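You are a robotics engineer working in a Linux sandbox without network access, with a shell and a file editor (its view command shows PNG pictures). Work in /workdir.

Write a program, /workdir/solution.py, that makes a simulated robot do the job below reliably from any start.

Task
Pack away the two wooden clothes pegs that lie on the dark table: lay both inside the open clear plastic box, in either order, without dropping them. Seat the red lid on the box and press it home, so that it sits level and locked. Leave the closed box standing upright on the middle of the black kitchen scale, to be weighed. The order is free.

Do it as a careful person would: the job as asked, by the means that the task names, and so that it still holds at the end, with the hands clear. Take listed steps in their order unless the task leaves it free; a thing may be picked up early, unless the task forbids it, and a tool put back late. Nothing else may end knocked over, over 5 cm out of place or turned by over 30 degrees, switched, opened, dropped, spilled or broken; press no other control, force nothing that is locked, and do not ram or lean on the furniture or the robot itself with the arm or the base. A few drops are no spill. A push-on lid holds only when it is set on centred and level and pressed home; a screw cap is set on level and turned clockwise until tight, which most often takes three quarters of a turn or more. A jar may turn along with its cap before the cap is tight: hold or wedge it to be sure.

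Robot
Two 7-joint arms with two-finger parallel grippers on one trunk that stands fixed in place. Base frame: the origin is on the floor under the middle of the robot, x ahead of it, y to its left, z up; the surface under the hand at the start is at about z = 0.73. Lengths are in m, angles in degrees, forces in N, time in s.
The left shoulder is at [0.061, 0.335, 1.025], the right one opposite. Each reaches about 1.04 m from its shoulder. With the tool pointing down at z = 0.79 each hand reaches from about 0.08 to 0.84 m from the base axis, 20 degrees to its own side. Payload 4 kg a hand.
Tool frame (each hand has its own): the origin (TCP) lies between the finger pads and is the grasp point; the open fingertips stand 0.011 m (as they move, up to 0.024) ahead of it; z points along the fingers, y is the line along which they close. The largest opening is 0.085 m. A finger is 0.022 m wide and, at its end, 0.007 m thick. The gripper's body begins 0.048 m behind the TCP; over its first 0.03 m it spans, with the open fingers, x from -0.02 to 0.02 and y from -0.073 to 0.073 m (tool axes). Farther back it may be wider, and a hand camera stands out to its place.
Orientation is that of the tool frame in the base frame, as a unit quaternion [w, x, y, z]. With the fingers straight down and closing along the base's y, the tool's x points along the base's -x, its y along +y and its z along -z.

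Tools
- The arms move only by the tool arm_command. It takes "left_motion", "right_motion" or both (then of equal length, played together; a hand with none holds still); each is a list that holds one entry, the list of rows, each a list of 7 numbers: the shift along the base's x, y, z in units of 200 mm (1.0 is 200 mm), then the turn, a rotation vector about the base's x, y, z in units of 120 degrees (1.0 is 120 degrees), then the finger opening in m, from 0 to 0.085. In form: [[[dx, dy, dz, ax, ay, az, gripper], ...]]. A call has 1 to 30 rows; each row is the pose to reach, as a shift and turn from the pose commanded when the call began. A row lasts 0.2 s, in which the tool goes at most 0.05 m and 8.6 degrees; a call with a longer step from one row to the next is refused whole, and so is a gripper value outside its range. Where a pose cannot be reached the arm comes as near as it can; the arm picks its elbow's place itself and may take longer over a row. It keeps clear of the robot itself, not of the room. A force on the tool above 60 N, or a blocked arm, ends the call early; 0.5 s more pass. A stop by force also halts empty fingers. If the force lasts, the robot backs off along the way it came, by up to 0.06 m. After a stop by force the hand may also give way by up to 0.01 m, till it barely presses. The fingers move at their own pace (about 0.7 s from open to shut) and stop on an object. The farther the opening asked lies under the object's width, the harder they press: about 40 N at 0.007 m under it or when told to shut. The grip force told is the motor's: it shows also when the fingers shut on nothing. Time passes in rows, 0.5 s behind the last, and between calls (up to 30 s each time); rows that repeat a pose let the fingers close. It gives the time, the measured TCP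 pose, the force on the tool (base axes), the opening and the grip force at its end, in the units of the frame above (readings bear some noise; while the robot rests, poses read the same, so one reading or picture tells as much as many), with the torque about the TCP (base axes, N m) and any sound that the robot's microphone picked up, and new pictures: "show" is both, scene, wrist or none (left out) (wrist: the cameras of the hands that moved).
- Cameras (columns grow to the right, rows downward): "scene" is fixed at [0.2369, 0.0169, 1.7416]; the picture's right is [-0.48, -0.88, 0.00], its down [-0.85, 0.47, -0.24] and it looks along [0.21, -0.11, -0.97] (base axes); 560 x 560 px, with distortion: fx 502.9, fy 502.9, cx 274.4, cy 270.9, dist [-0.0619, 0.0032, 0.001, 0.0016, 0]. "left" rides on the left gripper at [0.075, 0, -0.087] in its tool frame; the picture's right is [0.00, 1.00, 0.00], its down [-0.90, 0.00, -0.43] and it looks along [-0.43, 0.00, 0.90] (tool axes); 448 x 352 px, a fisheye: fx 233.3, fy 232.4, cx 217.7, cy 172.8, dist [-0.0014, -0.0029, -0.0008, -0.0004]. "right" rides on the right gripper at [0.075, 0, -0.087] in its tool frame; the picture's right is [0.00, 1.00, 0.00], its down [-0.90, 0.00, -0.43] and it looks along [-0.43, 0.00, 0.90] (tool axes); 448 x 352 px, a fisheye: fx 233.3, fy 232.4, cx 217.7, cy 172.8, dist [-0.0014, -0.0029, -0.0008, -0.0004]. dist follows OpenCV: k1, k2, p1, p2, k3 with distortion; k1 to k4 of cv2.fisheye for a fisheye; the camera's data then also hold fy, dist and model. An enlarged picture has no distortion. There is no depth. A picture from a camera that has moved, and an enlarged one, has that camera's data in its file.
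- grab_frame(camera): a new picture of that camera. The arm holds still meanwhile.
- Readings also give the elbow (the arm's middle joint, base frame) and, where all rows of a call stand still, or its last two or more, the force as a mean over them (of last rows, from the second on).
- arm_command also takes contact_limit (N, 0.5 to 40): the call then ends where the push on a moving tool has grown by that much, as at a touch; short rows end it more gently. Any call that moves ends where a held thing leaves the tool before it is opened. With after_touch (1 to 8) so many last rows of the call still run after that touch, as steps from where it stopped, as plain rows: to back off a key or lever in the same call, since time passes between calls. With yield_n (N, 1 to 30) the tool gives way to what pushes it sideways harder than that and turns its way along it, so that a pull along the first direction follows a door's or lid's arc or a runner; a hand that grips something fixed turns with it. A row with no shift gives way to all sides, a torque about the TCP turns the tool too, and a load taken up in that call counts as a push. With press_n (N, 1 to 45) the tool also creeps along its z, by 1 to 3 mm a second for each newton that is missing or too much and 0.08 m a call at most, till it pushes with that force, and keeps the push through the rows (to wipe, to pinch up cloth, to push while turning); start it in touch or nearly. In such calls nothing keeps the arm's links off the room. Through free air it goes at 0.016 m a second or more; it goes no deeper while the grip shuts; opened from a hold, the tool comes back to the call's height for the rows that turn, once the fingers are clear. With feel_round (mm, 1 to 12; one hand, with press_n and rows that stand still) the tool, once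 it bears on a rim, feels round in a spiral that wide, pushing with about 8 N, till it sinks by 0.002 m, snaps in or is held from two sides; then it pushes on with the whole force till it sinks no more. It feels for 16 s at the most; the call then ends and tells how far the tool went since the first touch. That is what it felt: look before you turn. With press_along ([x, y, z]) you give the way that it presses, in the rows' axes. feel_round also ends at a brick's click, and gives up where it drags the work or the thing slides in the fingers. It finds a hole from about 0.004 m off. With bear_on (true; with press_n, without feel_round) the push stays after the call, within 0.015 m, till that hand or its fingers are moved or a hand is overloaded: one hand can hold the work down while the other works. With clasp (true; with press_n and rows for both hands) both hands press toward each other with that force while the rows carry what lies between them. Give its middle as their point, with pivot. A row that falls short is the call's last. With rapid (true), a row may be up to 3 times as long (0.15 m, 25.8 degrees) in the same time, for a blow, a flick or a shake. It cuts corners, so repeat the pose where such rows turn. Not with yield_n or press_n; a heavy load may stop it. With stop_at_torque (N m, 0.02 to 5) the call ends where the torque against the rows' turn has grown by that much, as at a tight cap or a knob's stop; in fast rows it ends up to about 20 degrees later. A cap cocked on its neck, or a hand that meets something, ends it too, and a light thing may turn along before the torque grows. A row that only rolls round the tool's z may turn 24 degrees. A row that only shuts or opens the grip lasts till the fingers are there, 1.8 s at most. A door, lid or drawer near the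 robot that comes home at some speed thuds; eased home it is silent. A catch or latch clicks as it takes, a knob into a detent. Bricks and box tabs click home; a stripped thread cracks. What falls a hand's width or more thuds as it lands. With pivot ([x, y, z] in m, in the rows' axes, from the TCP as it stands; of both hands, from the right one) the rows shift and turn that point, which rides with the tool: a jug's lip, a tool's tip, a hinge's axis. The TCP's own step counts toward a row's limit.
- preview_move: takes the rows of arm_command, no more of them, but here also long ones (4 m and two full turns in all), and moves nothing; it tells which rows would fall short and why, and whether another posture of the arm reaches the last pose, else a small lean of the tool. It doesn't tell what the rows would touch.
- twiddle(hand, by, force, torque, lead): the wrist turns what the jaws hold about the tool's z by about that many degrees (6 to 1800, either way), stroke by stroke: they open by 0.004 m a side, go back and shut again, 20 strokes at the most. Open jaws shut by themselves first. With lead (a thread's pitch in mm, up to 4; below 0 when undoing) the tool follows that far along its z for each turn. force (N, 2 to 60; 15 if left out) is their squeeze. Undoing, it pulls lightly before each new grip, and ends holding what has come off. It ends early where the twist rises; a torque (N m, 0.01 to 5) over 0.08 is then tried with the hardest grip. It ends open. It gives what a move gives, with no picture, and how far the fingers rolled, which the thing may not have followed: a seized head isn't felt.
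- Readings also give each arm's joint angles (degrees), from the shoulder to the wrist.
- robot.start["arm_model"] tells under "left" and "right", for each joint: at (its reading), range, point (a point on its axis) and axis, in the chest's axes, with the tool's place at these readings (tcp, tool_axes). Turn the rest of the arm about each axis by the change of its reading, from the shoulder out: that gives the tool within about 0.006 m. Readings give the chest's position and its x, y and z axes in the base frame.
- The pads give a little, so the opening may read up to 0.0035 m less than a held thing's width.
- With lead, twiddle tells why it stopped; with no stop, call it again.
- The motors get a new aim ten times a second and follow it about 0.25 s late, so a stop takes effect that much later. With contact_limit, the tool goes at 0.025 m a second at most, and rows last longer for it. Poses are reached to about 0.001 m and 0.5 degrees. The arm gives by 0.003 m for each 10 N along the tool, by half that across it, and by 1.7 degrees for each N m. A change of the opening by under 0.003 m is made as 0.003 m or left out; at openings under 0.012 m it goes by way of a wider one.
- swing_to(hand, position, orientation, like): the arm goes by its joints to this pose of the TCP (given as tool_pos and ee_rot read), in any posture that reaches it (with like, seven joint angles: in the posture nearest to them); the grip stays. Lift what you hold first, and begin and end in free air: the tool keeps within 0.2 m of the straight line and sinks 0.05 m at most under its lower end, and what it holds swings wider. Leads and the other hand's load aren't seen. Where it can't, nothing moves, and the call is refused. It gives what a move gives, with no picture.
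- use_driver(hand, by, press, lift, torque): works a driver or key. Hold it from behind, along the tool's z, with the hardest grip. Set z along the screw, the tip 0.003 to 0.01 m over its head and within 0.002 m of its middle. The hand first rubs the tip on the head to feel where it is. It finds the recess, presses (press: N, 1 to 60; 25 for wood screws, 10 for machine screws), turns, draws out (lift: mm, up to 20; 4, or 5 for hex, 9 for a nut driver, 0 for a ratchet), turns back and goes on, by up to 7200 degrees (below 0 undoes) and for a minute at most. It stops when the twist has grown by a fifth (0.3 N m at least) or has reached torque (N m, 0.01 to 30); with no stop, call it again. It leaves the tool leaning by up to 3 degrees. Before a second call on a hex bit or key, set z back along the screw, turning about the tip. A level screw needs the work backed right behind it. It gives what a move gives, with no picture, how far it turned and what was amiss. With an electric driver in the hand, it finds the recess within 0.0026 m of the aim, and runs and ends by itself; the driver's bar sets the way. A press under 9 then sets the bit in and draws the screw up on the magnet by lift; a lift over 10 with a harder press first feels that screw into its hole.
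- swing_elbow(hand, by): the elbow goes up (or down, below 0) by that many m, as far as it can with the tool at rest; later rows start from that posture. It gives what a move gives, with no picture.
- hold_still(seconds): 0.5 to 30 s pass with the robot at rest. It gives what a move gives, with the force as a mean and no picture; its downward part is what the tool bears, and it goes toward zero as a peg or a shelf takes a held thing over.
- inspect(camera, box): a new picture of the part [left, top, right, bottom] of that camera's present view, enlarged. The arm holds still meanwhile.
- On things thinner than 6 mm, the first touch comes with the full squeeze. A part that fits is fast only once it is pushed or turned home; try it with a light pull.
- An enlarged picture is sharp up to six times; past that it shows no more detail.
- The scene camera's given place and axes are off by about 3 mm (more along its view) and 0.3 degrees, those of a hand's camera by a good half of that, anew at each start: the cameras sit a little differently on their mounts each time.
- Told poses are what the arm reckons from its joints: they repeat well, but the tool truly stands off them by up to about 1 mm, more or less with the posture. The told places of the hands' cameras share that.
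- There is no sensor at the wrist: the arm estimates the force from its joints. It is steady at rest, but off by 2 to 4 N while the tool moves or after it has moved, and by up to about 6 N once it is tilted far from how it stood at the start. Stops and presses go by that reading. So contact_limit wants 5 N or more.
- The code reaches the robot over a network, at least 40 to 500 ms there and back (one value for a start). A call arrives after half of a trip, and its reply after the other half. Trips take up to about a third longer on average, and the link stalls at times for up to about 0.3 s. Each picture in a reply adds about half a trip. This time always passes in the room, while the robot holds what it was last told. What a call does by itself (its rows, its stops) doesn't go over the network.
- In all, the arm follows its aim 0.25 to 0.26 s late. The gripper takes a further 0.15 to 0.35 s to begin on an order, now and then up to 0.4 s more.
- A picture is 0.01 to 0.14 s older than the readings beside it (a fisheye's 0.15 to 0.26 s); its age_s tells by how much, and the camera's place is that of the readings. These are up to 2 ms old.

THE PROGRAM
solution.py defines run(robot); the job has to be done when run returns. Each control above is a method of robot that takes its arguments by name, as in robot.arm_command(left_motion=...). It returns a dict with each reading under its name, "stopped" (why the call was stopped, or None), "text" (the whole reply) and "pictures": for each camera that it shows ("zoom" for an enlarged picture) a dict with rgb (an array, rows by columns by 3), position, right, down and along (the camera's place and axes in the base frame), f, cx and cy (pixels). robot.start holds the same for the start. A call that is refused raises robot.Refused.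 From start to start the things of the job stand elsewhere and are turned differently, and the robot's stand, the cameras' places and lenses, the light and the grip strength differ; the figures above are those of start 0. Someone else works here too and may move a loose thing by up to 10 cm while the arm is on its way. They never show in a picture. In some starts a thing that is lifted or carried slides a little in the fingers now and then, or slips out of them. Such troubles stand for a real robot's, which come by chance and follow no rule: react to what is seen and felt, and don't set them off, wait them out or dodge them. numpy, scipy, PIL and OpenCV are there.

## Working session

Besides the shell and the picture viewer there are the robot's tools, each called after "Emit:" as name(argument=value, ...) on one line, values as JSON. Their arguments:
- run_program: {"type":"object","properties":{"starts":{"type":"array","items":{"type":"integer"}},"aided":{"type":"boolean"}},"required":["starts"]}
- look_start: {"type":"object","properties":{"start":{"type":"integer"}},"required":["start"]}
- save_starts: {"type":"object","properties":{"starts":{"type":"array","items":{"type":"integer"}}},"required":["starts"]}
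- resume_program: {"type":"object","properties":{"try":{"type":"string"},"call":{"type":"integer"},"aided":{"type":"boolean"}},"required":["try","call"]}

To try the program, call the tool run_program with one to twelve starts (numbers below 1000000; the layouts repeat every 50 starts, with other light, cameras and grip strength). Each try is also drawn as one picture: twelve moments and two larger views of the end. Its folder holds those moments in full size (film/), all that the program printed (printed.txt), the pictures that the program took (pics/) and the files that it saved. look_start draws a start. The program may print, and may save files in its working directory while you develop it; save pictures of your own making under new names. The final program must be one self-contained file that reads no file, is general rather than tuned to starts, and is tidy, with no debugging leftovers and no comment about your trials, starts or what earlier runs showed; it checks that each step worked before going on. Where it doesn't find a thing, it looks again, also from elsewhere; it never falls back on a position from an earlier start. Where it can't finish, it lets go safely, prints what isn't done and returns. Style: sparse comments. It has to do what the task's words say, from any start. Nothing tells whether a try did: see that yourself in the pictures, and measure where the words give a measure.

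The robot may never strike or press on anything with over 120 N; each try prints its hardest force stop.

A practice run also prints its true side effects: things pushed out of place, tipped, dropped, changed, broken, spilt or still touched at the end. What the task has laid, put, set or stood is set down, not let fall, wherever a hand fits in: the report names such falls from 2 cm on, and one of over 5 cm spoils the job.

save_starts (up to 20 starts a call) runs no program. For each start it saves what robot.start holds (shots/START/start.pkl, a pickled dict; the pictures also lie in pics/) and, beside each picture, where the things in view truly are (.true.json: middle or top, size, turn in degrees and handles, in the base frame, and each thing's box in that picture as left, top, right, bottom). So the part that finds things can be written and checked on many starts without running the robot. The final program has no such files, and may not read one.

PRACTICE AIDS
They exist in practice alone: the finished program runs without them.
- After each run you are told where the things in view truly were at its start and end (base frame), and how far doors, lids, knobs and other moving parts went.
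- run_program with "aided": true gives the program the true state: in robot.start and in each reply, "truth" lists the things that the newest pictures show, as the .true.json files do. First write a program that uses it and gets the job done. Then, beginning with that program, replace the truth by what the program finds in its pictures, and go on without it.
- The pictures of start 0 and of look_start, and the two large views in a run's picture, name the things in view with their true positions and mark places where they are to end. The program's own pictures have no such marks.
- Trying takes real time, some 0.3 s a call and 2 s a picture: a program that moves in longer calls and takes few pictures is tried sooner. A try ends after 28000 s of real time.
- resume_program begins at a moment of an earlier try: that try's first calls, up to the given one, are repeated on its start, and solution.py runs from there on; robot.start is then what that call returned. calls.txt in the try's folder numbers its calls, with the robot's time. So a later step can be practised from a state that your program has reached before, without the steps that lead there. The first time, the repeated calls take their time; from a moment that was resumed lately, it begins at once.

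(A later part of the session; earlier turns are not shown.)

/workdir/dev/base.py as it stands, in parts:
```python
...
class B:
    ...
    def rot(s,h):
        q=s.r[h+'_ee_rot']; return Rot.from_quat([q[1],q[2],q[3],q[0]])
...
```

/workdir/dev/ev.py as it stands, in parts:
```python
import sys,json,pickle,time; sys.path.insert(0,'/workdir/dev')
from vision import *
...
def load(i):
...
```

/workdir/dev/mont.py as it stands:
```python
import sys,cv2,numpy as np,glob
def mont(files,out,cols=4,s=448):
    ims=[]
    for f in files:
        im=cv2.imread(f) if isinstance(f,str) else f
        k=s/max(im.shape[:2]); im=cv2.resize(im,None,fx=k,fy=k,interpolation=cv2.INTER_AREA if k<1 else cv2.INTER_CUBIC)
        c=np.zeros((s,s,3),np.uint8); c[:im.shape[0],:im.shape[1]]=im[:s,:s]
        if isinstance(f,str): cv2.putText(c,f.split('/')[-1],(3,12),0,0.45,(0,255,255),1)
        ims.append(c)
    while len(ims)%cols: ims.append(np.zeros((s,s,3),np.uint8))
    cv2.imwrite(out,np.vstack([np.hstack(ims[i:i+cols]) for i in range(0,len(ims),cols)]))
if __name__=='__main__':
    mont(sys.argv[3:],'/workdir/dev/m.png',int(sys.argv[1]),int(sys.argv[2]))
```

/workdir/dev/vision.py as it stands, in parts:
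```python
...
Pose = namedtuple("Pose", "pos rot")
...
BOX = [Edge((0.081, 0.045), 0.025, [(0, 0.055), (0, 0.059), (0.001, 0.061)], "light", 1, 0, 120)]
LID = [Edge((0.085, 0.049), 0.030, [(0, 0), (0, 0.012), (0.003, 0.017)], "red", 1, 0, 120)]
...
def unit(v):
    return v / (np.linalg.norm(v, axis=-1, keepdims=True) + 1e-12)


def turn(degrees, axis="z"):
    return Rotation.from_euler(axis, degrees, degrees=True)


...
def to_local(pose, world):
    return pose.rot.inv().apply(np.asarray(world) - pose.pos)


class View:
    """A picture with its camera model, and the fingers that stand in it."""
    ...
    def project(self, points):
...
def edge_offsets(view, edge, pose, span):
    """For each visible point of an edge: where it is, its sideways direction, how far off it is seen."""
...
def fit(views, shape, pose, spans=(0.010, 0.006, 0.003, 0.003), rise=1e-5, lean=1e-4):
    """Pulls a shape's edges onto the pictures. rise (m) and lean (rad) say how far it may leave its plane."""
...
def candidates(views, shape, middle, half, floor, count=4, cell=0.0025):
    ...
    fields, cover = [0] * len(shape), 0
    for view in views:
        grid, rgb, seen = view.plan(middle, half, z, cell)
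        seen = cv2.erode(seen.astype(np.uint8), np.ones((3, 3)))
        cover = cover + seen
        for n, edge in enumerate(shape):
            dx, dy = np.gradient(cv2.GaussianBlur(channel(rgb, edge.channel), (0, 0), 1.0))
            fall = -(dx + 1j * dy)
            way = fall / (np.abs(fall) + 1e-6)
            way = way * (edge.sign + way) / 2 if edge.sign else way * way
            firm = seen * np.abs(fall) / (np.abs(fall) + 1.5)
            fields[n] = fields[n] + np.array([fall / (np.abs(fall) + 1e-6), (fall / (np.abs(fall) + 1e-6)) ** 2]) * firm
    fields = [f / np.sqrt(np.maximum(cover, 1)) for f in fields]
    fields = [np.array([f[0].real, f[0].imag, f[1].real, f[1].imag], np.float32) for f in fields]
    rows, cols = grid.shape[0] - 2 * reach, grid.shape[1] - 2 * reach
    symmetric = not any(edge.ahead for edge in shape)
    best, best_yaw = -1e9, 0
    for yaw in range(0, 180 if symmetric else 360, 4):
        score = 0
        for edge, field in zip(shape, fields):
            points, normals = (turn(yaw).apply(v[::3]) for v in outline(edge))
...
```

```bash
cd /workdir && cat > dev/cal.py <<'E'
import sys,pickle,glob; sys.path.insert(0,'/workdir/dev')
from vision import *
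np.set_printoptions(precision=2,suppress=True,linewidth=200)
D=pickle.load(open('/workdir/runs/010_start1/cal.pkl','rb'))
im=np.full((700,1440,3),255,np.uint8)
for k in (175,525):
    for j in (-100,0,100): im[k+j]=180
im[:,::360]=180
rng=np.random.default_rng(0)
FITS=[]
for name,p,pos,q,w in D:
    v=View(p,Pose(pos,Rotation.from_quat(q)),w)
    sh,P=(LID,Pose(np.array([0.36,0.23,0.73]),turn(0))) if name=='lid' else (BOX,Pose(np.array([0.421,0.034,0.748]),turn(0)))
    f=fit([v],sh,P,rise=0.01,lean=0.1)
    if f.quality<0.8 and name=='box':
        P=Pose(np.array([0.372,0.042,0.748]),turn(0)); f=fit([v],sh,P,rise=0.01,lean=0.1)
    FITS.append((name,v,f,P))
    print(name,P.pos[0],(f.pos-P.pos)*1e3,f.rot.as_rotvec(degrees=True),round(f.quality,2),'tool frame',v.tool.rot.inv().apply(f.pos-P.pos)*1e3)
    pts,ac,off,st=edge_offsets(v,sh[0],f,0.003)
    l=to_local(f,pts); c=[int(x) for x in rng.integers(0,220,3)]
    for a,o in zip(np.degrees(np.arctan2(l[st,1],l[st,0])),off[st]*1e3): cv2.circle(im,(int(720+4*a),int((175 if name=='lid' else 525)-100*o)),2,c,-1)
cv2.imwrite('/workdir/dev/m.png',im)
E
python3 dev/cal.py
```

```text
lid 0.36 [-0.13  1.1   2.58] [ 0.04 -1.05  0.39] 1.0 tool frame [-0.13 -1.11 -2.58]
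lid 0.36 [-0.37  2.14  2.48] [ 0.44 -0.74 -0.06] 1.0 tool frame [-0.37 -2.15 -2.48]
lid 0.36 [0.01 0.8  1.93] [ 0.75 -0.09  0.26] 1.0 tool frame [ 0.   -0.8  -1.93]
lid 0.36 [-0.07  2.17  2.8 ] [-0.35 -0.62  0.04] 1.0 tool frame [-0.08 -2.18 -2.8 ]
lid 0.36 [-0.76  2.03  2.71] [-1.65 -1.63  0.05] 1.0 tool frame [-0.77 -2.03 -2.7 ]
lid 0.36 [0.4  0.73 3.26] [ 0.01 -0.76  0.08] 1.0 tool frame [-0.56 -0.62 -3.26]
lid 0.36 [-0.11  0.1   2.86] [-0.08  0.54  0.16] 1.0 tool frame [ 0.04  0.15 -2.86]
lid 0.36 [-0.14  1.75  2.88] [-1.19 -1.31 -0.11] 1.0 tool frame [-1.59 -0.75 -2.88]
lid 0.36 [-0.94  1.85  3.21] [ 0.14 -0.11 -0.01] 1.0 tool frame [ 1.12 -1.74 -3.21]
lid 0.36 [-1.23  1.05  3.26] [0.73 0.24 0.06] 1.0 tool frame [ 1.39 -0.79 -3.27]
lid 0.36 [-0.87  1.73  2.16] [-1.61  0.05 -0.03] 1.0 tool frame [ 0.12 -1.93 -2.16]
box 0.372 [-0.14  3.79  2.72] [ 2.1  -0.03  0.58] 0.82 tool frame [-0.14 -3.8  -2.7 ]
box 0.372 [ 0.06 -0.02  2.86] [-1.63 -0.24  0.45] 0.94 tool frame [ 0.06  0.01 -2.86]
box 0.372 [-0.1   2.17  1.08] [0.53 0.02 0.18] 1.0 tool frame [-0.1  -2.17 -1.08]
box 0.372 [0.35 2.45 1.31] [ 0.77 -0.39  0.61] 0.82 tool frame [ 0.35 -2.46 -1.3 ]
box 0.372 [ 1.2  -0.08  0.98] [-2.73 -1.32  0.57] 0.97 tool frame [ 1.2   0.08 -0.98]
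box 0.372 [-0.65  3.04  1.21] [2.32 1.22 0.61] 0.9 tool frame [-3.08 -0.44 -1.19]
box 0.372 [ 1.01 -0.57  0.82] [-0.83 -1.88  0.13] 0.96 tool frame [-0.59 -1.   -0.82]
box 0.372 [ 2.76 -1.75  2.15] [-2.73 -2.14  0.21] 0.94 tool frame [ 2.89 -1.52 -2.15]
box 0.372 [-0.76  1.72  1.61] [ 0.06 -0.16  0.72] 0.8 tool frame [ 1.11 -1.51 -1.62]
box 0.372 [-0.36  2.55  1.57] [ 1.63 -1.24  0.37] 0.9 tool frame [ 2.53  0.53 -1.55]
box 0.372 [-0.37  3.55  1.2 ] [ 1.36 -0.35  0.36] 0.92 tool frame [ 1.46 -3.25 -1.21]
```

View /workdir/dev/m.png

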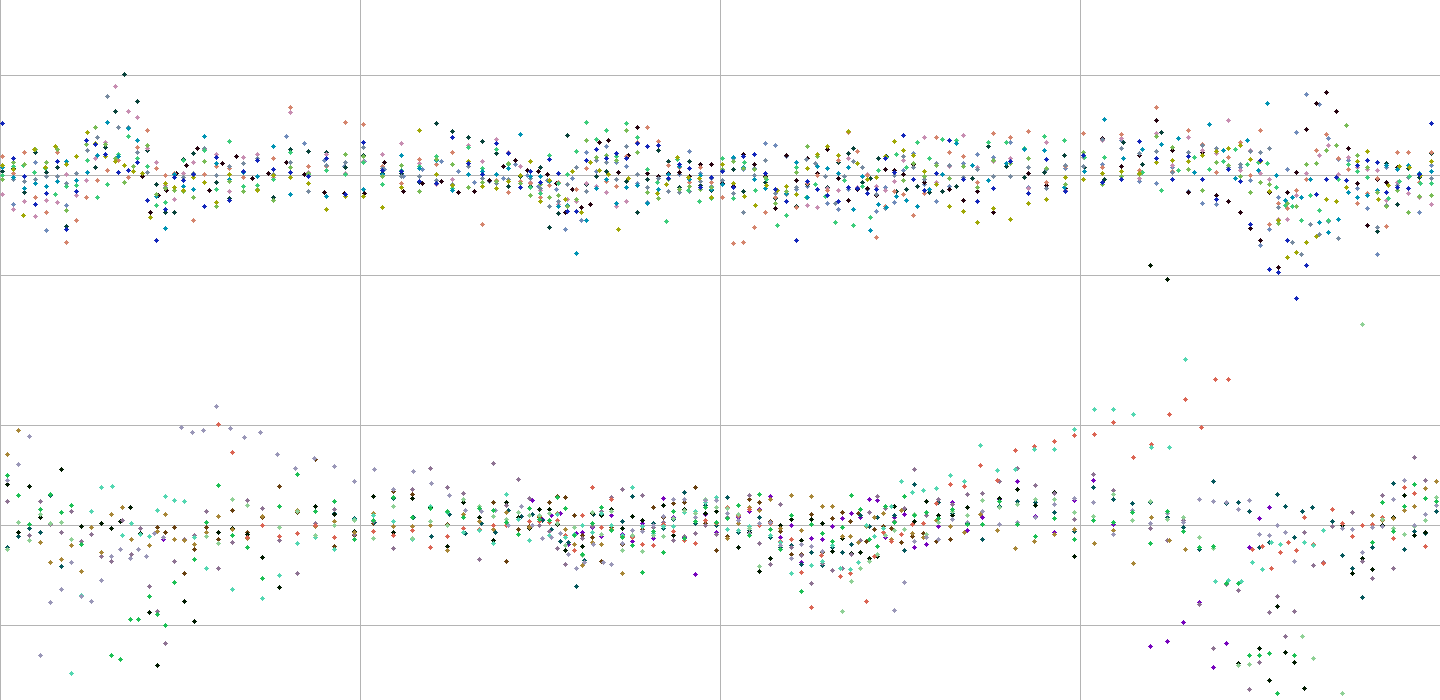

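```bash
cd /workdir && cat > dev/cal2.py <<'E'
import sys,io,contextlib; sys.path.insert(0,'/workdir/dev')
with contextlib.redirect_stdout(io.StringIO()):
    from cal import *
from scipy.optimize import least_squares
from mont import mont
INNER=Edge((0.0755,0.0395),0.0195,[(0,0.061)],'light',-1,0,120)
obs=[];ims=[]
for name,v,f,P in FITS:
    for kind,e in ([('lid',LID[0])] if name=='lid' else [('box',BOX[0]),('inner',INNER)]):
        pts,ac,off,st=edge_offsets(v,e,f,0.003)
        X=(pts+ac*off[:,None])[st]; obs.append((kind,v,unit(X-v.eye)))
        if kind=='box': im=cv2.resize(v.picture['rgb'][:,:,::-1],None,fx=2,fy=2,interpolation=cv2.INTER_CUBIC); ims.append(im[:600,150:750])
        if name=='box':
            for u in v.project(X): cv2.circle(im,(int(2*u[0]+1),int(2*u[1]+1)),1,(0,255,0) if kind=='box' else (255,0,0),-1)
def sd(p,a,b,r):
    q=np.abs(p[:,:2])-[a-r,b-r]
    return np.linalg.norm(np.maximum(q,0),axis=1)+np.minimum(q.max(1),0)-r
x0=np.array([0,0,0,0,0,0, 85,49,30,12,3, 81,45,25,55,59,1, 75.5,39.5,19.5, 372,42,0, 0,0,0,0,0.])
sig=np.array([2,2,2,.2,.2,.2, 5,5,5,5,2, 5,5,5,5,1,1, 5,5,5, 5,5,5, 1,1,2,0.3,0.3])
def res(x,split=False):
    out=[]
    for kind,v,d in obs:
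        R=v.tool.rot; eye=v.eye*1e3+R.apply(x[:3]); d=Rotation.from_rotvec(R.apply(x[3:6]),degrees=True).apply(d)
        P=Pose(np.array([360+x[23],230+x[24],730.]),turn(0)) if kind=='lid' else Pose(np.array([x[20],x[21],748]),turn(x[22]))
        e=to_local(P,eye); d=P.rot.inv().apply(d)
        prof,s={'lid':([(x[25],0),(0,x[9]),(x[10],17)],x[6:9]),'box':([(0,x[14]),(0,x[15]),(x[16],61)],x[11:14]),'inner':([(0,61)],x[17:20])}[kind]
        r=np.min([(sd(e+d*((z-e[2])/d[:,2])[:,None],*s)+i) for i,z in prof],0)
        r=r-{'lid':x[26],'box':x[27],'inner':0}[kind]*np.abs(e[2]-prof[-1][1])/233
        out.append(r/0.3)
    if split: return out
    return np.r_[np.concatenate(out),(x-x0)/sig]
s=least_squares(res,x0,loss='cauchy')
x=s.x; print('cam',x[:6],'\nlid',x[6:11],x[23:],'\nbox',x[11:17],'inner',x[17:20],x[20:23])
print([(o[0],round(float(np.median(np.abs(r))*0.3),2)) for o,r in zip(obs,res(x,True))])
mont([ims[i] for i in (0,1,2,3,5,8)],'/workdir/dev/m.png',3,560)
E
python3 dev/cal2.py
```

```text
cam [-0.39  0.42  0.19 -0.18 -0.08  0.08] 
lid [84.21 48.67 30.03 15.94  0.31] [-0.34  0.92  0.94  0.01 -0.61] 
box [81.36 45.43 26.4  59.31 59.13  0.01] inner [75.85 39.71 20.89] [371.73  43.16   0.35]
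[('lid', 0.29), ('lid', 0.16), ('lid', 0.21), ('lid', 0.28), ('lid', 0.29), ('lid', 0.16), ('lid', 0.15), ('lid', 0.23), ('lid', 0.21), ('lid', 0.29), ('lid', 0.25), ('box', 0.16), ('inner', 0.46), ('box', 0.16), ('inner', 0.4), ('box', 0.19), ('inner', 0.25), ('box', 0.22), ('inner', 0.24), ('box', 0.32), ('inner', 0.36), ('box', 0.21), ('inner', 0.33), ('box', 0.2), ('inner', 0.84), ('box', 0.2), ('inner', 0.45), ('box', 0.26), ('inner', 0.12), ('box', 0.27), ('inner', 0.28), ('box', 0.2), ('inner', 0.31)]
```

View /workdir/dev/m.png

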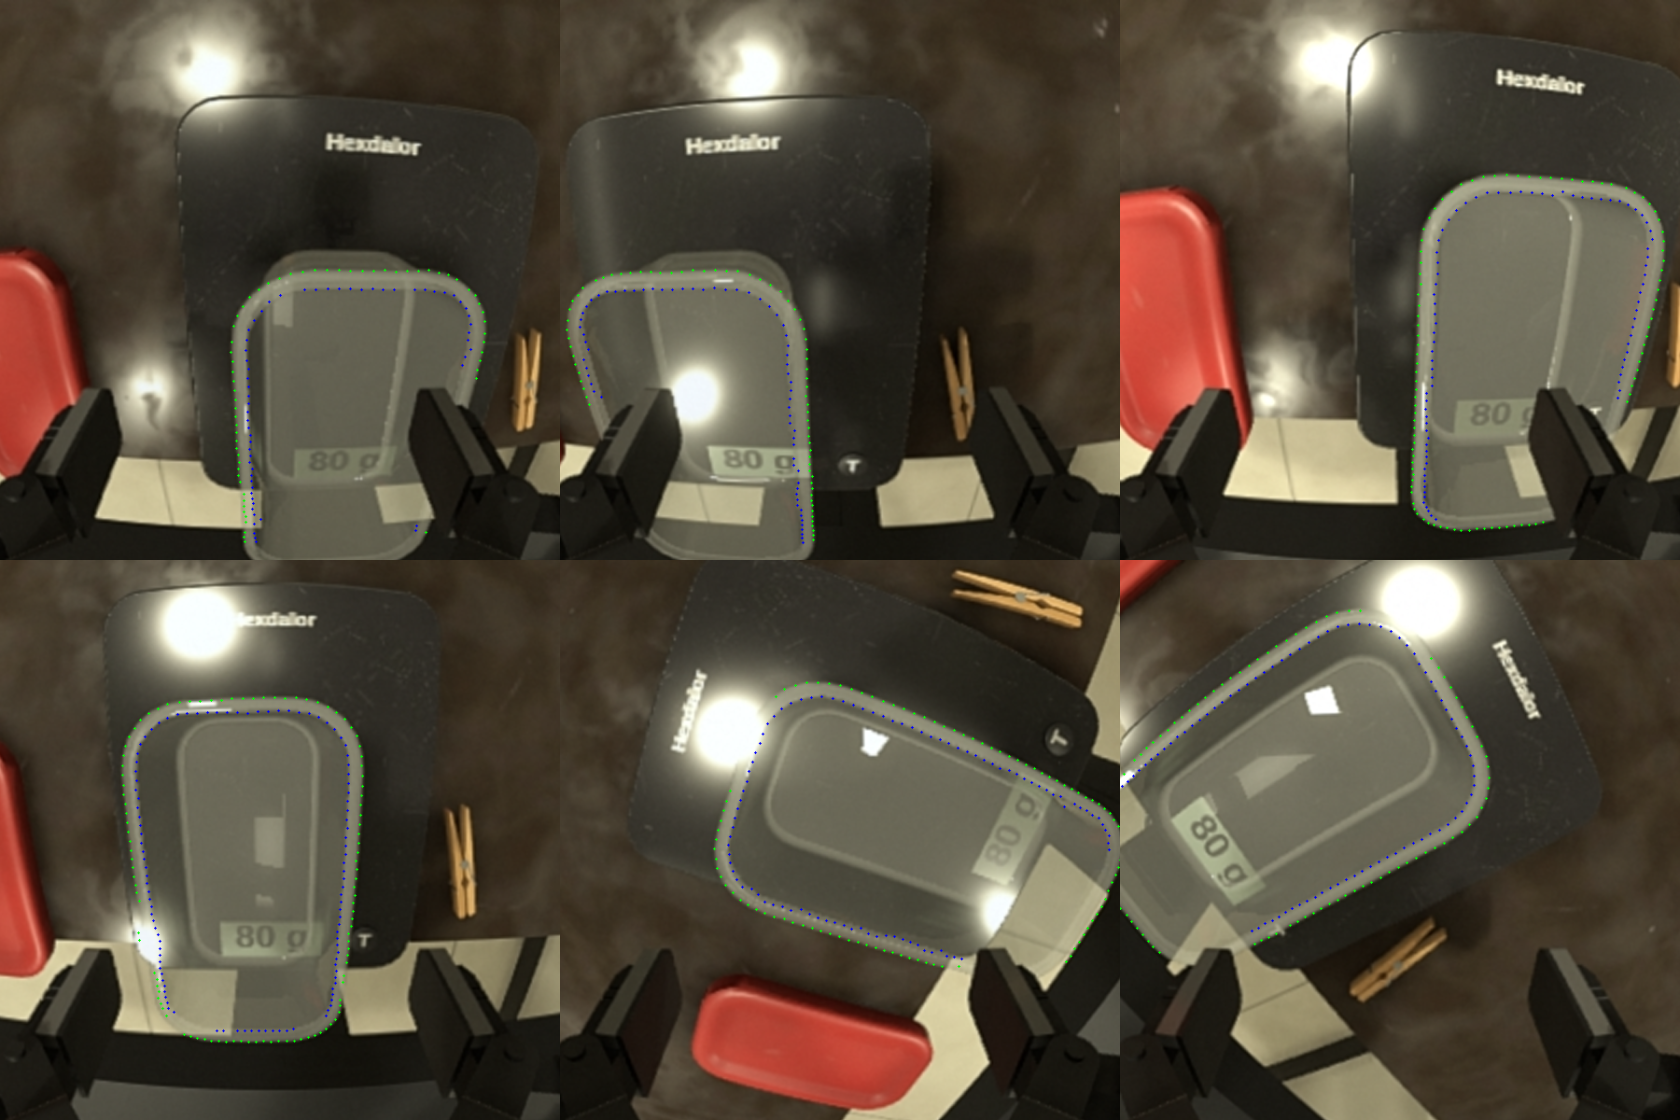

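```bash
cd /workdir && sed -i 's/1,1,2,0.3,0.3\])/1,1,2,0.001,0.001])/; s/5,5,5,5,1,1, 5,5,5,/0.01,0.01,5,5,1,1, 5,5,5,/; s/s=least_squares(res,x0,loss=.cauchy.)/n=len(x0); s=least_squares(lambda x:(lambda r:np.r_[np.sign(r[:-n])*np.sqrt(np.log1p(r[:-n]**2)),r[-n:]])(res(x)),x0)/' dev/cal2.py && python3 dev/cal2.py | head -3
python3 - <<'E'
s=open('/workdir/dev/vision.py').read()
old=s[s.index("            way = fall / (np.abs(fall) + 1e-6)\n"):s.index("    fields = [f / np.sqrt")]
s=s.replace(old,"""            way = fall / (np.abs(fall) + 1e-6)
            fields[n] = fields[n] + np.array([way, way * way]) * seen * np.abs(fall) / (np.abs(fall) + 1.5)
""")
open('/workdir/dev/vision.py','w').write(s)
E
```

```text
cam [-0.29  0.42 -0.33 -0.17 -0.1   0.08] 
lid [84.32 48.74 30.11 13.66  0.1 ] [-0.36  0.93  1.03 -0.   -0.  ] 
box [80.99 44.99 26.2  61.66 59.35  1.  ] inner [75.89 39.8  21.03] [371.72  43.16   0.36]
```

```bash
cd /workdir && ls && ls dev runs && cat dev/vision.py
```

```text
dev
pics
runs
shots
solution.py
start0
dev:
base.py
cal.py
cal2.py
e1.py
ev.py
m.png
m0.png
m18.png
m27.png
m36.png
m45.png
m9.png
mont.py
o1.py
o2.py
summ.py
summ2.py
vision.py

runs:
004_start1
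005_start1
006_start1
007_start1
008_start1
009_start1
010_start1
"""Puts two clothes pegs into the clear box, closes it and leaves it on the scale."""
from collections import namedtuple

import cv2
import numpy as np
from scipy.spatial.transform import Rotation

TABLE = 0.73
UP = np.array([0.0, 0.0, 1.0])
WORK_MIDDLE = np.array([0.66, -0.04, TABLE])
WORK_HALF = (0.5, 0.62)

SCALE_HEIGHT = 0.018
PAN_AHEAD = 0.018
BOX_HEIGHT = 0.061
LID_HEIGHT = 0.017
PEG_LENGTH = 0.072

Pose = namedtuple("Pose", "pos rot")
Found = namedtuple("Found", "pos rot quality")
# An edge runs round a rounded rectangle; profile lists its (inset, height) corners,
# and sign is 1 where the channel is higher inside, -1 outside, 0 either way.
Edge = namedtuple("Edge", "half radius profile channel sign ahead count")

BOX = [Edge((0.081, 0.045), 0.025, [(0, 0.055), (0, 0.059), (0.001, 0.061)], "light", 1, 0, 120)]
LID = [Edge((0.085, 0.049), 0.030, [(0, 0), (0, 0.012), (0.003, 0.017)], "red", 1, 0, 120)]
SCALE = [Edge((0.110, 0.085), 0.020, [(0, 0.018)], "light", 0, 0, 70),
         Edge((0.110, 0.085), 0.020, [(0, 0.018)], "warm", -1, 0, 50),
         Edge((0.0125, 0.0305), 0.001, [(0, 0.018)], "light", 1, -0.086, 60),
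         Edge((0.004, 0.021), 0.002, [(0, 0.018)], "light", 1, 0.090, 24)]


def unit(v):
    return v / (np.linalg.norm(v, axis=-1, keepdims=True) + 1e-12)


def turn(degrees, axis="z"):
    return Rotation.from_euler(axis, degrees, degrees=True)


def wrap(degrees, period=360.0):
    return (degrees + period / 2) % period - period / 2


def bearing(v):
    return float(np.degrees(np.arctan2(v[1], v[0])))


def yaw_of(thing):
    return bearing(thing.rot.apply([1, 0, 0]))


def tilt_of(thing):
    return float(np.degrees(np.arccos(np.clip(thing.rot.apply(UP)[2], -1, 1))))


def gap(a, b):
    return float(np.hypot(a[0] - b[0], a[1] - b[1]))


def at_height(pos, z):
    return np.array([pos[0], pos[1], z])


def to_world(pose, local):
    return pose.pos + pose.rot.apply(local)


def to_local(pose, world):
    return pose.rot.inv().apply(np.asarray(world) - pose.pos)


class View:
    """A picture with its camera model, and the fingers that stand in it."""

    def __init__(self, picture, tool=None, opening=0.0):
        self.picture = picture
        self.rgb = np.asarray(picture["rgb"], np.float32)
        self.eye = np.asarray(picture["position"], float)
        self.axes = np.array([picture["right"], picture["down"], picture["along"]], float)
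        self.f = picture["f"]
        self.tool, self.opening = tool, opening

    def project(self, points):
        p = self.picture
        x, y, z = np.moveaxis((np.asarray(points) - self.eye) @ self.axes.T, -1, 0)
        k = p.get("dist")
        if p.get("model") == "fisheye":
            r = np.hypot(x, y) + 1e-12
            t = np.arctan2(r, z)
            s = np.minimum(t, 1.3) ** 2
            gain = t * (1 + s * (k[0] + s * (k[1] + s * (k[2] + s * k[3])))) / r
            a, b = x * gain, y * gain
        else:
            a, b = (np.clip(c / np.maximum(z, 1e-3), -3, 3) for c in (x, y))
            if k is not None and len(k) >= 5:
                s = np.minimum(a * a + b * b, 2.0)
                gain = 1 + s * (k[0] + s * (k[1] + s * k[4]))
                a, b = (a * gain + 2 * k[2] * a * b + k[3] * (s + 2 * a * a),
                        b * gain + k[2] * (s + 2 * b * b) + 2 * k[3] * a * b)
        return np.stack([p["cx"] + self.f * a, p["cy"] + p.get("fy", self.f) * b], -1)

    def sees(self, points):
        points = np.asarray(points, float)
        pixel = self.project(points)
        rows, cols = self.rgb.shape[:2]
        ok = np.all((pixel > 2) & (pixel < [cols - 3, rows - 3]), -1)
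        ok &= unit(points - self.eye) @ self.axes[2] > 0.53
        return ok if self.tool is None else ok & ~self.behind_fingers(points)

    def behind_fingers(self, points):
        eye = to_local(self.tool, self.eye)
        ray = (points - self.eye) @ self.tool.rot.as_matrix()
        inner, tip = self.opening / 2 - 0.003, finger_reach(self.opening)
        hidden = np.zeros(points.shape[:-1], bool)
        for x in (0.021, 0.0135, 0.006, 0.0, -0.006, -0.012):
            t = (x - eye[0]) / np.minimum(ray[..., 0], -1e-9)
            y, back = np.abs(eye[1] + t * ray[..., 1]), tip - eye[2] - t * ray[..., 2]
            pad = (x < 0.02) & (back > -0.002) & (y > inner) & (y < inner + 0.014 + 0.35 * back)
            link = (back > 0.035) & (y < 0.08) & ((y > inner) | (back > 0.06))
            hidden |= (t < 1) & (pad | link)
        return hidden

    def sample(self, image, pixels):
        pixels = pixels.astype(np.float32)
        return cv2.remap(image, pixels[..., 0], pixels[..., 1], cv2.INTER_LINEAR,
                         borderMode=cv2.BORDER_REPLICATE)

    def plan(self, middle, half, z, cell):
        """The picture laid on a level plane: rows run along x, columns along y."""
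        xs, ys = (middle[i] + np.arange(-half[i], half[i], cell) for i in (0, 1))
        grid = np.stack(np.broadcast_arrays(xs[:, None], ys[None], z), -1)
        blur = 0.4 * cell * self.f / np.linalg.norm(at_height(middle, z) - self.eye)
        image = cv2.GaussianBlur(self.rgb, (0, 0), max(blur, 0.3))
        return grid, self.sample(image, self.project(grid)), self.sees(grid)


def finger_reach(opening):
    return float(np.interp(opening, [0, 0.02, 0.04, 0.06, 0.085], [0.0238, 0.0237, 0.022, 0.0185, 0.011]))


def channel(rgb, name):
    r, g, b = np.moveaxis(rgb, -1, 0)
    if name == "red":
        return np.maximum(r - 1.35 * g, 0)
    if name == "warm":
        return 150 * (r - b) / (r + b + 20)
    return (g + b) / 2


def outline(edge):
    """Evenly spread points and outward normals of an edge, in its thing's frame."""
    angles = np.radians([q * 90 + a for q in range(4) for a in np.linspace(0, 90, 10)] + [360])
    corners = np.array([s for s in ((1, 1), (-1, 1), (-1, -1), (1, -1)) for _ in range(10)] + [(1, 1)])
    points = corners * (np.array(edge.half) - edge.radius) + edge.radius * np.c_[np.cos(angles), np.sin(angles)]
    way = np.r_[0, np.cumsum(np.linalg.norm(np.diff(points, axis=0), axis=1))]
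    stops = (np.arange(edge.count) + 0.5) / edge.count * way[-1]
    x, y, a = (np.interp(stops, way, v) for v in (points[:, 0], points[:, 1], angles))
    return np.c_[x + edge.ahead, y, 0 * x], np.c_[np.cos(a), np.sin(a), 0 * a]


def edge_offsets(view, edge, pose, span):
    """For each visible point of an edge: where it is, its sideways direction, how far off it is seen."""
    base, normal = outline(edge)
    options = np.array([base - inset * normal + z * UP for inset, z in edge.profile])
    ray = options - to_local(pose, view.eye)
    outermost = np.argmax(np.arctan2((ray * normal).sum(-1), np.abs(ray[..., 2])), 0)
    points = to_world(pose, options[outermost, np.arange(len(base))])
    along = pose.rot.apply(np.cross(UP, normal)) * np.sign(-ray[0, 0, 2])
    across = unit(np.cross(points - view.eye, along))
    seen = view.sees(points + 0.002 * across) & view.sees(points - 0.002 * across)
    points, across, along = points[seen], across[seen], along[seen]
    if not len(points):
        return points, across, np.zeros(0), np.zeros(0, bool)
    pixel = np.linalg.norm(points - view.eye, axis=1).mean() / view.f
    steps = np.linspace(-1, 1, 41) * max(span, 3 * pixel)
    step = steps[1] - steps[0]
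    lines = points[:, None] + steps[:, None] * across[:, None]
    width = max(0.8 * pixel, step, 0.0004)
    image = channel(cv2.GaussianBlur(view.rgb, (0, 0), width / pixel), edge.channel)
    strips = [view.sample(image, view.project(lines + s * 1.5 * width * along[:, None])) for s in (-1, 0, 1)]
    fall = -np.gradient(sum(strips) / 3, axis=1) * 3 * width / step
    fall = fall * edge.sign if edge.sign else np.abs(fall)
    merit = (fall - np.abs(strips[2] - strips[0])) * np.exp(-(steps / steps[-1]) ** 2)
    peak = (fall[:, 1:-1] >= fall[:, :-2]) & (fall[:, 1:-1] > fall[:, 2:])
    i, j = np.arange(len(points)), 1 + np.argmax(np.where(peak, merit[:, 1:-1], -1e3), 1)
    a, b, c = fall[i, j - 1], fall[i, j], fall[i, j + 1]
    offset = steps[j] + step * np.clip(0.5 * (a - c) / np.minimum(a - 2 * b + c, -1e-6), -1, 1)
    return points, across, offset, peak[i, j - 1] & (merit[i, j] > np.maximum(3.0, 0.4 * b))


def fit(views, shape, pose, spans=(0.010, 0.006, 0.003, 0.003), rise=1e-5, lean=1e-4):
    """Pulls a shape's edges onto the pictures. rise (m) and lean (rad) say how far it may leave its plane."""
    first = pose
    stiff = np.diag(1 / np.array([1, 1, rise, lean, lean, 10.0]) ** 2)
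    quality = 0.0
    for span in spans:
        parts = [edge_offsets(view, edge, pose, span) for view in views for edge in shape]
        points, across, offset, strong = (np.concatenate(p) for p in zip(*parts))
        if strong.sum() < 12:
            return Found(pose.pos, pose.rot, 0.0)
        slope = np.c_[across, np.cross(points - pose.pos, across)]
        gone = np.r_[pose.pos - first.pos, (pose.rot * first.rot.inv()).as_rotvec()]
        change = np.zeros(6)
        for scale in span * np.array([1, 0.5, 0.3, 0.2, 0.15]):
            weight = strong / (1 + ((offset - slope @ change) / scale) ** 2) ** 2 / (0.3 * span) ** 2
            change = np.linalg.solve((slope.T * weight) @ slope + stiff, (slope.T * weight) @ offset - stiff @ gone)
        pose = Pose(pose.pos + change[:3], Rotation.from_rotvec(change[3:]) * pose.rot)
        pixel = min(np.linalg.norm(pose.pos - view.eye) / view.f for view in views)
        hits = strong & (np.abs(offset - slope @ change) < 0.0007 + 0.5 * pixel)
        quality = hits.sum() / max(len(points), 0.6 * sum(edge.count for edge in shape))
    return Found(pose.pos, pose.rot, float(quality))


def candidates(views, shape, middle, half, floor, count=4, cell=0.0025):
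    """Level poses at which the pictures' gradients run like the shape's edges."""
    reach = int(np.hypot(*shape[0].half) / cell) + 2
    half = np.array(half) + reach * cell
    z = floor + np.mean([height for _, height in shape[0].profile])
    fields, cover = [0] * len(shape), 0
    for view in views:
        grid, rgb, seen = view.plan(middle, half, z, cell)
        seen = cv2.erode(seen.astype(np.uint8), np.ones((3, 3)))
        cover = cover + seen
        for n, edge in enumerate(shape):
            dx, dy = np.gradient(cv2.GaussianBlur(channel(rgb, edge.channel), (0, 0), 1.0))
            fall = -(dx + 1j * dy)
            way = fall / (np.abs(fall) + 1e-6)
            fields[n] = fields[n] + np.array([way, way * way]) * seen * np.abs(fall) / (np.abs(fall) + 1.5)
    fields = [f / np.sqrt(np.maximum(cover, 1)) for f in fields]
    fields = [np.array([f[0].real, f[0].imag, f[1].real, f[1].imag], np.float32) for f in fields]
    rows, cols = grid.shape[0] - 2 * reach, grid.shape[1] - 2 * reach
    symmetric = not any(edge.ahead for edge in shape)
    best, best_yaw = -1e9, 0
    for yaw in range(0, 180 if symmetric else 360, 4):
        score = 0
        for edge, field in zip(shape, fields):
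            points, normals = (turn(yaw).apply(v[::3]) for v in outline(edge))
            for (i, j), (c, s, _) in zip(np.rint(points[:, :2] / cell).astype(int) + reach, normals):
                mix = np.float32([edge.sign * c, edge.sign * s, c * c - s * s, 2 * c * s])
                patch = field[:, i:i + rows:2, j:j + cols:2]
                score = score + np.einsum("k,kij->ij", mix * (0.5 if edge.sign else 1), patch)
        best_yaw, best = np.where(score > best, yaw, best_yaw), np.maximum(score, best)
    poses = []
    for _ in range(count):
        i, j = np.unravel_index(np.argmax(best), best.shape)
        poses.append(Pose(at_height(grid[2 * i + reach, 2 * j + reach], floor), turn(best_yaw[i, j])))
        best[max(i - 4, 0):i + 5, max(j - 4, 0):j + 5] = -1e9
    return poses


def red_share(views, pose, z):
    """How much of the area within a box-sized rim looks red."""
    spots = to_world(pose, [(x, y, z) for x in np.linspace(-0.065, 0.065, 9) for y in np.linspace(-0.04, 0.04, 7)])
    colours = np.concatenate([v.sample(v.rgb, v.project(spots[None]))[0][v.sees(spots)] for v in views])
    return float(np.mean(is_red(colours))) if len(colours) else 0.0


def is_red(rgb):
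    r, g, b = np.moveaxis(rgb, -1, 0)
    return (r > 1.5 * g + 15) & (r - g > 2.2 * (g - b))


def search(views, shape, middle=WORK_MIDDLE, half=WORK_HALF, floor=TABLE):
    """The best level fit of a shape within an area."""
    best = Found(middle, turn(0), 0.0)
    for pose in candidates(views, shape, middle, half, floor):
        red = red_share(views, pose, shape[0].profile[-1][1])
        if (red > 0.4) != (shape is LID):
            continue
        for view in views:
            found = fit([view], shape, pose)
            if found.quality > best.quality:
                best = found
    return best


def find_pegs(view, middle=WORK_MIDDLE, half=WORK_HALF, floor=TABLE, cell=0.0015):
    """Wood-coloured bars of a peg's size, the likeliest first."""
    grid, rgb, seen = view.plan(middle, half, floor + 0.006, cell)
    r, g, b = np.moveaxis(rgb, -1, 0)
    wood = np.clip(np.minimum(r - 1.2 * b, 2.5 * (g - 1.05 * b)), 0, None)
    disc = lambda size: cv2.getStructuringElement(cv2.MORPH_ELLIPSE, (int(size / cell) | 1,) * 2)
    wood = cv2.morphologyEx(cv2.GaussianBlur(wood, (0, 0), 0.0007 / cell), cv2.MORPH_CLOSE, disc(0.008))
    wood = cv2.morphologyEx(wood, cv2.MORPH_TOPHAT, disc(0.03)) * seen
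    pegs = []
    for level in (14, 20, 28, 40, 55):
        count, labels, stats, _ = cv2.connectedComponentsWithStats((wood > level).astype(np.uint8))
        for n in np.flatnonzero(np.abs(stats[:, 4] * cell ** 2 - 0.0011) < 0.0008):
            blob = labels == n
            points = grid[blob]
            axis = np.linalg.svd(points - points.mean(0), full_matrices=False)[2][0]
            frame = Pose(points.mean(0), turn(bearing(axis)))
            low, high = np.percentile(to_local(frame, points), [0.2, 99.8], axis=0)
            length, width = (high - low)[:2] + cell
            peak = np.percentile(wood[blob], 85)
            red, green, blue = rgb[blob & (r - b >= np.median((r - b)[blob]))].mean(0)
            hue = (green - blue) / max(red - blue, 1)
            misfit = [(length - PEG_LENGTH) / 0.014, (width - 0.015) / 0.009, (hue - 0.55) / 0.22,
                      (level / peak - 0.4) / 0.4, max(0, 45 - peak) / 25]
            pegs.append(Found(at_height(to_world(frame, (low + high) / 2), floor), frame.rot,
                              float(np.exp(-np.sum(np.square(misfit))))))
    return distinct(pegs)


def distinct(things, apart=0.02):
    kept = []
    for thing in sorted(things, key=lambda t: -t.quality):
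        if thing.quality > 0.05 and all(gap(thing.pos, other.pos) > apart for other in kept):
            kept.append(thing)
    return kept
```

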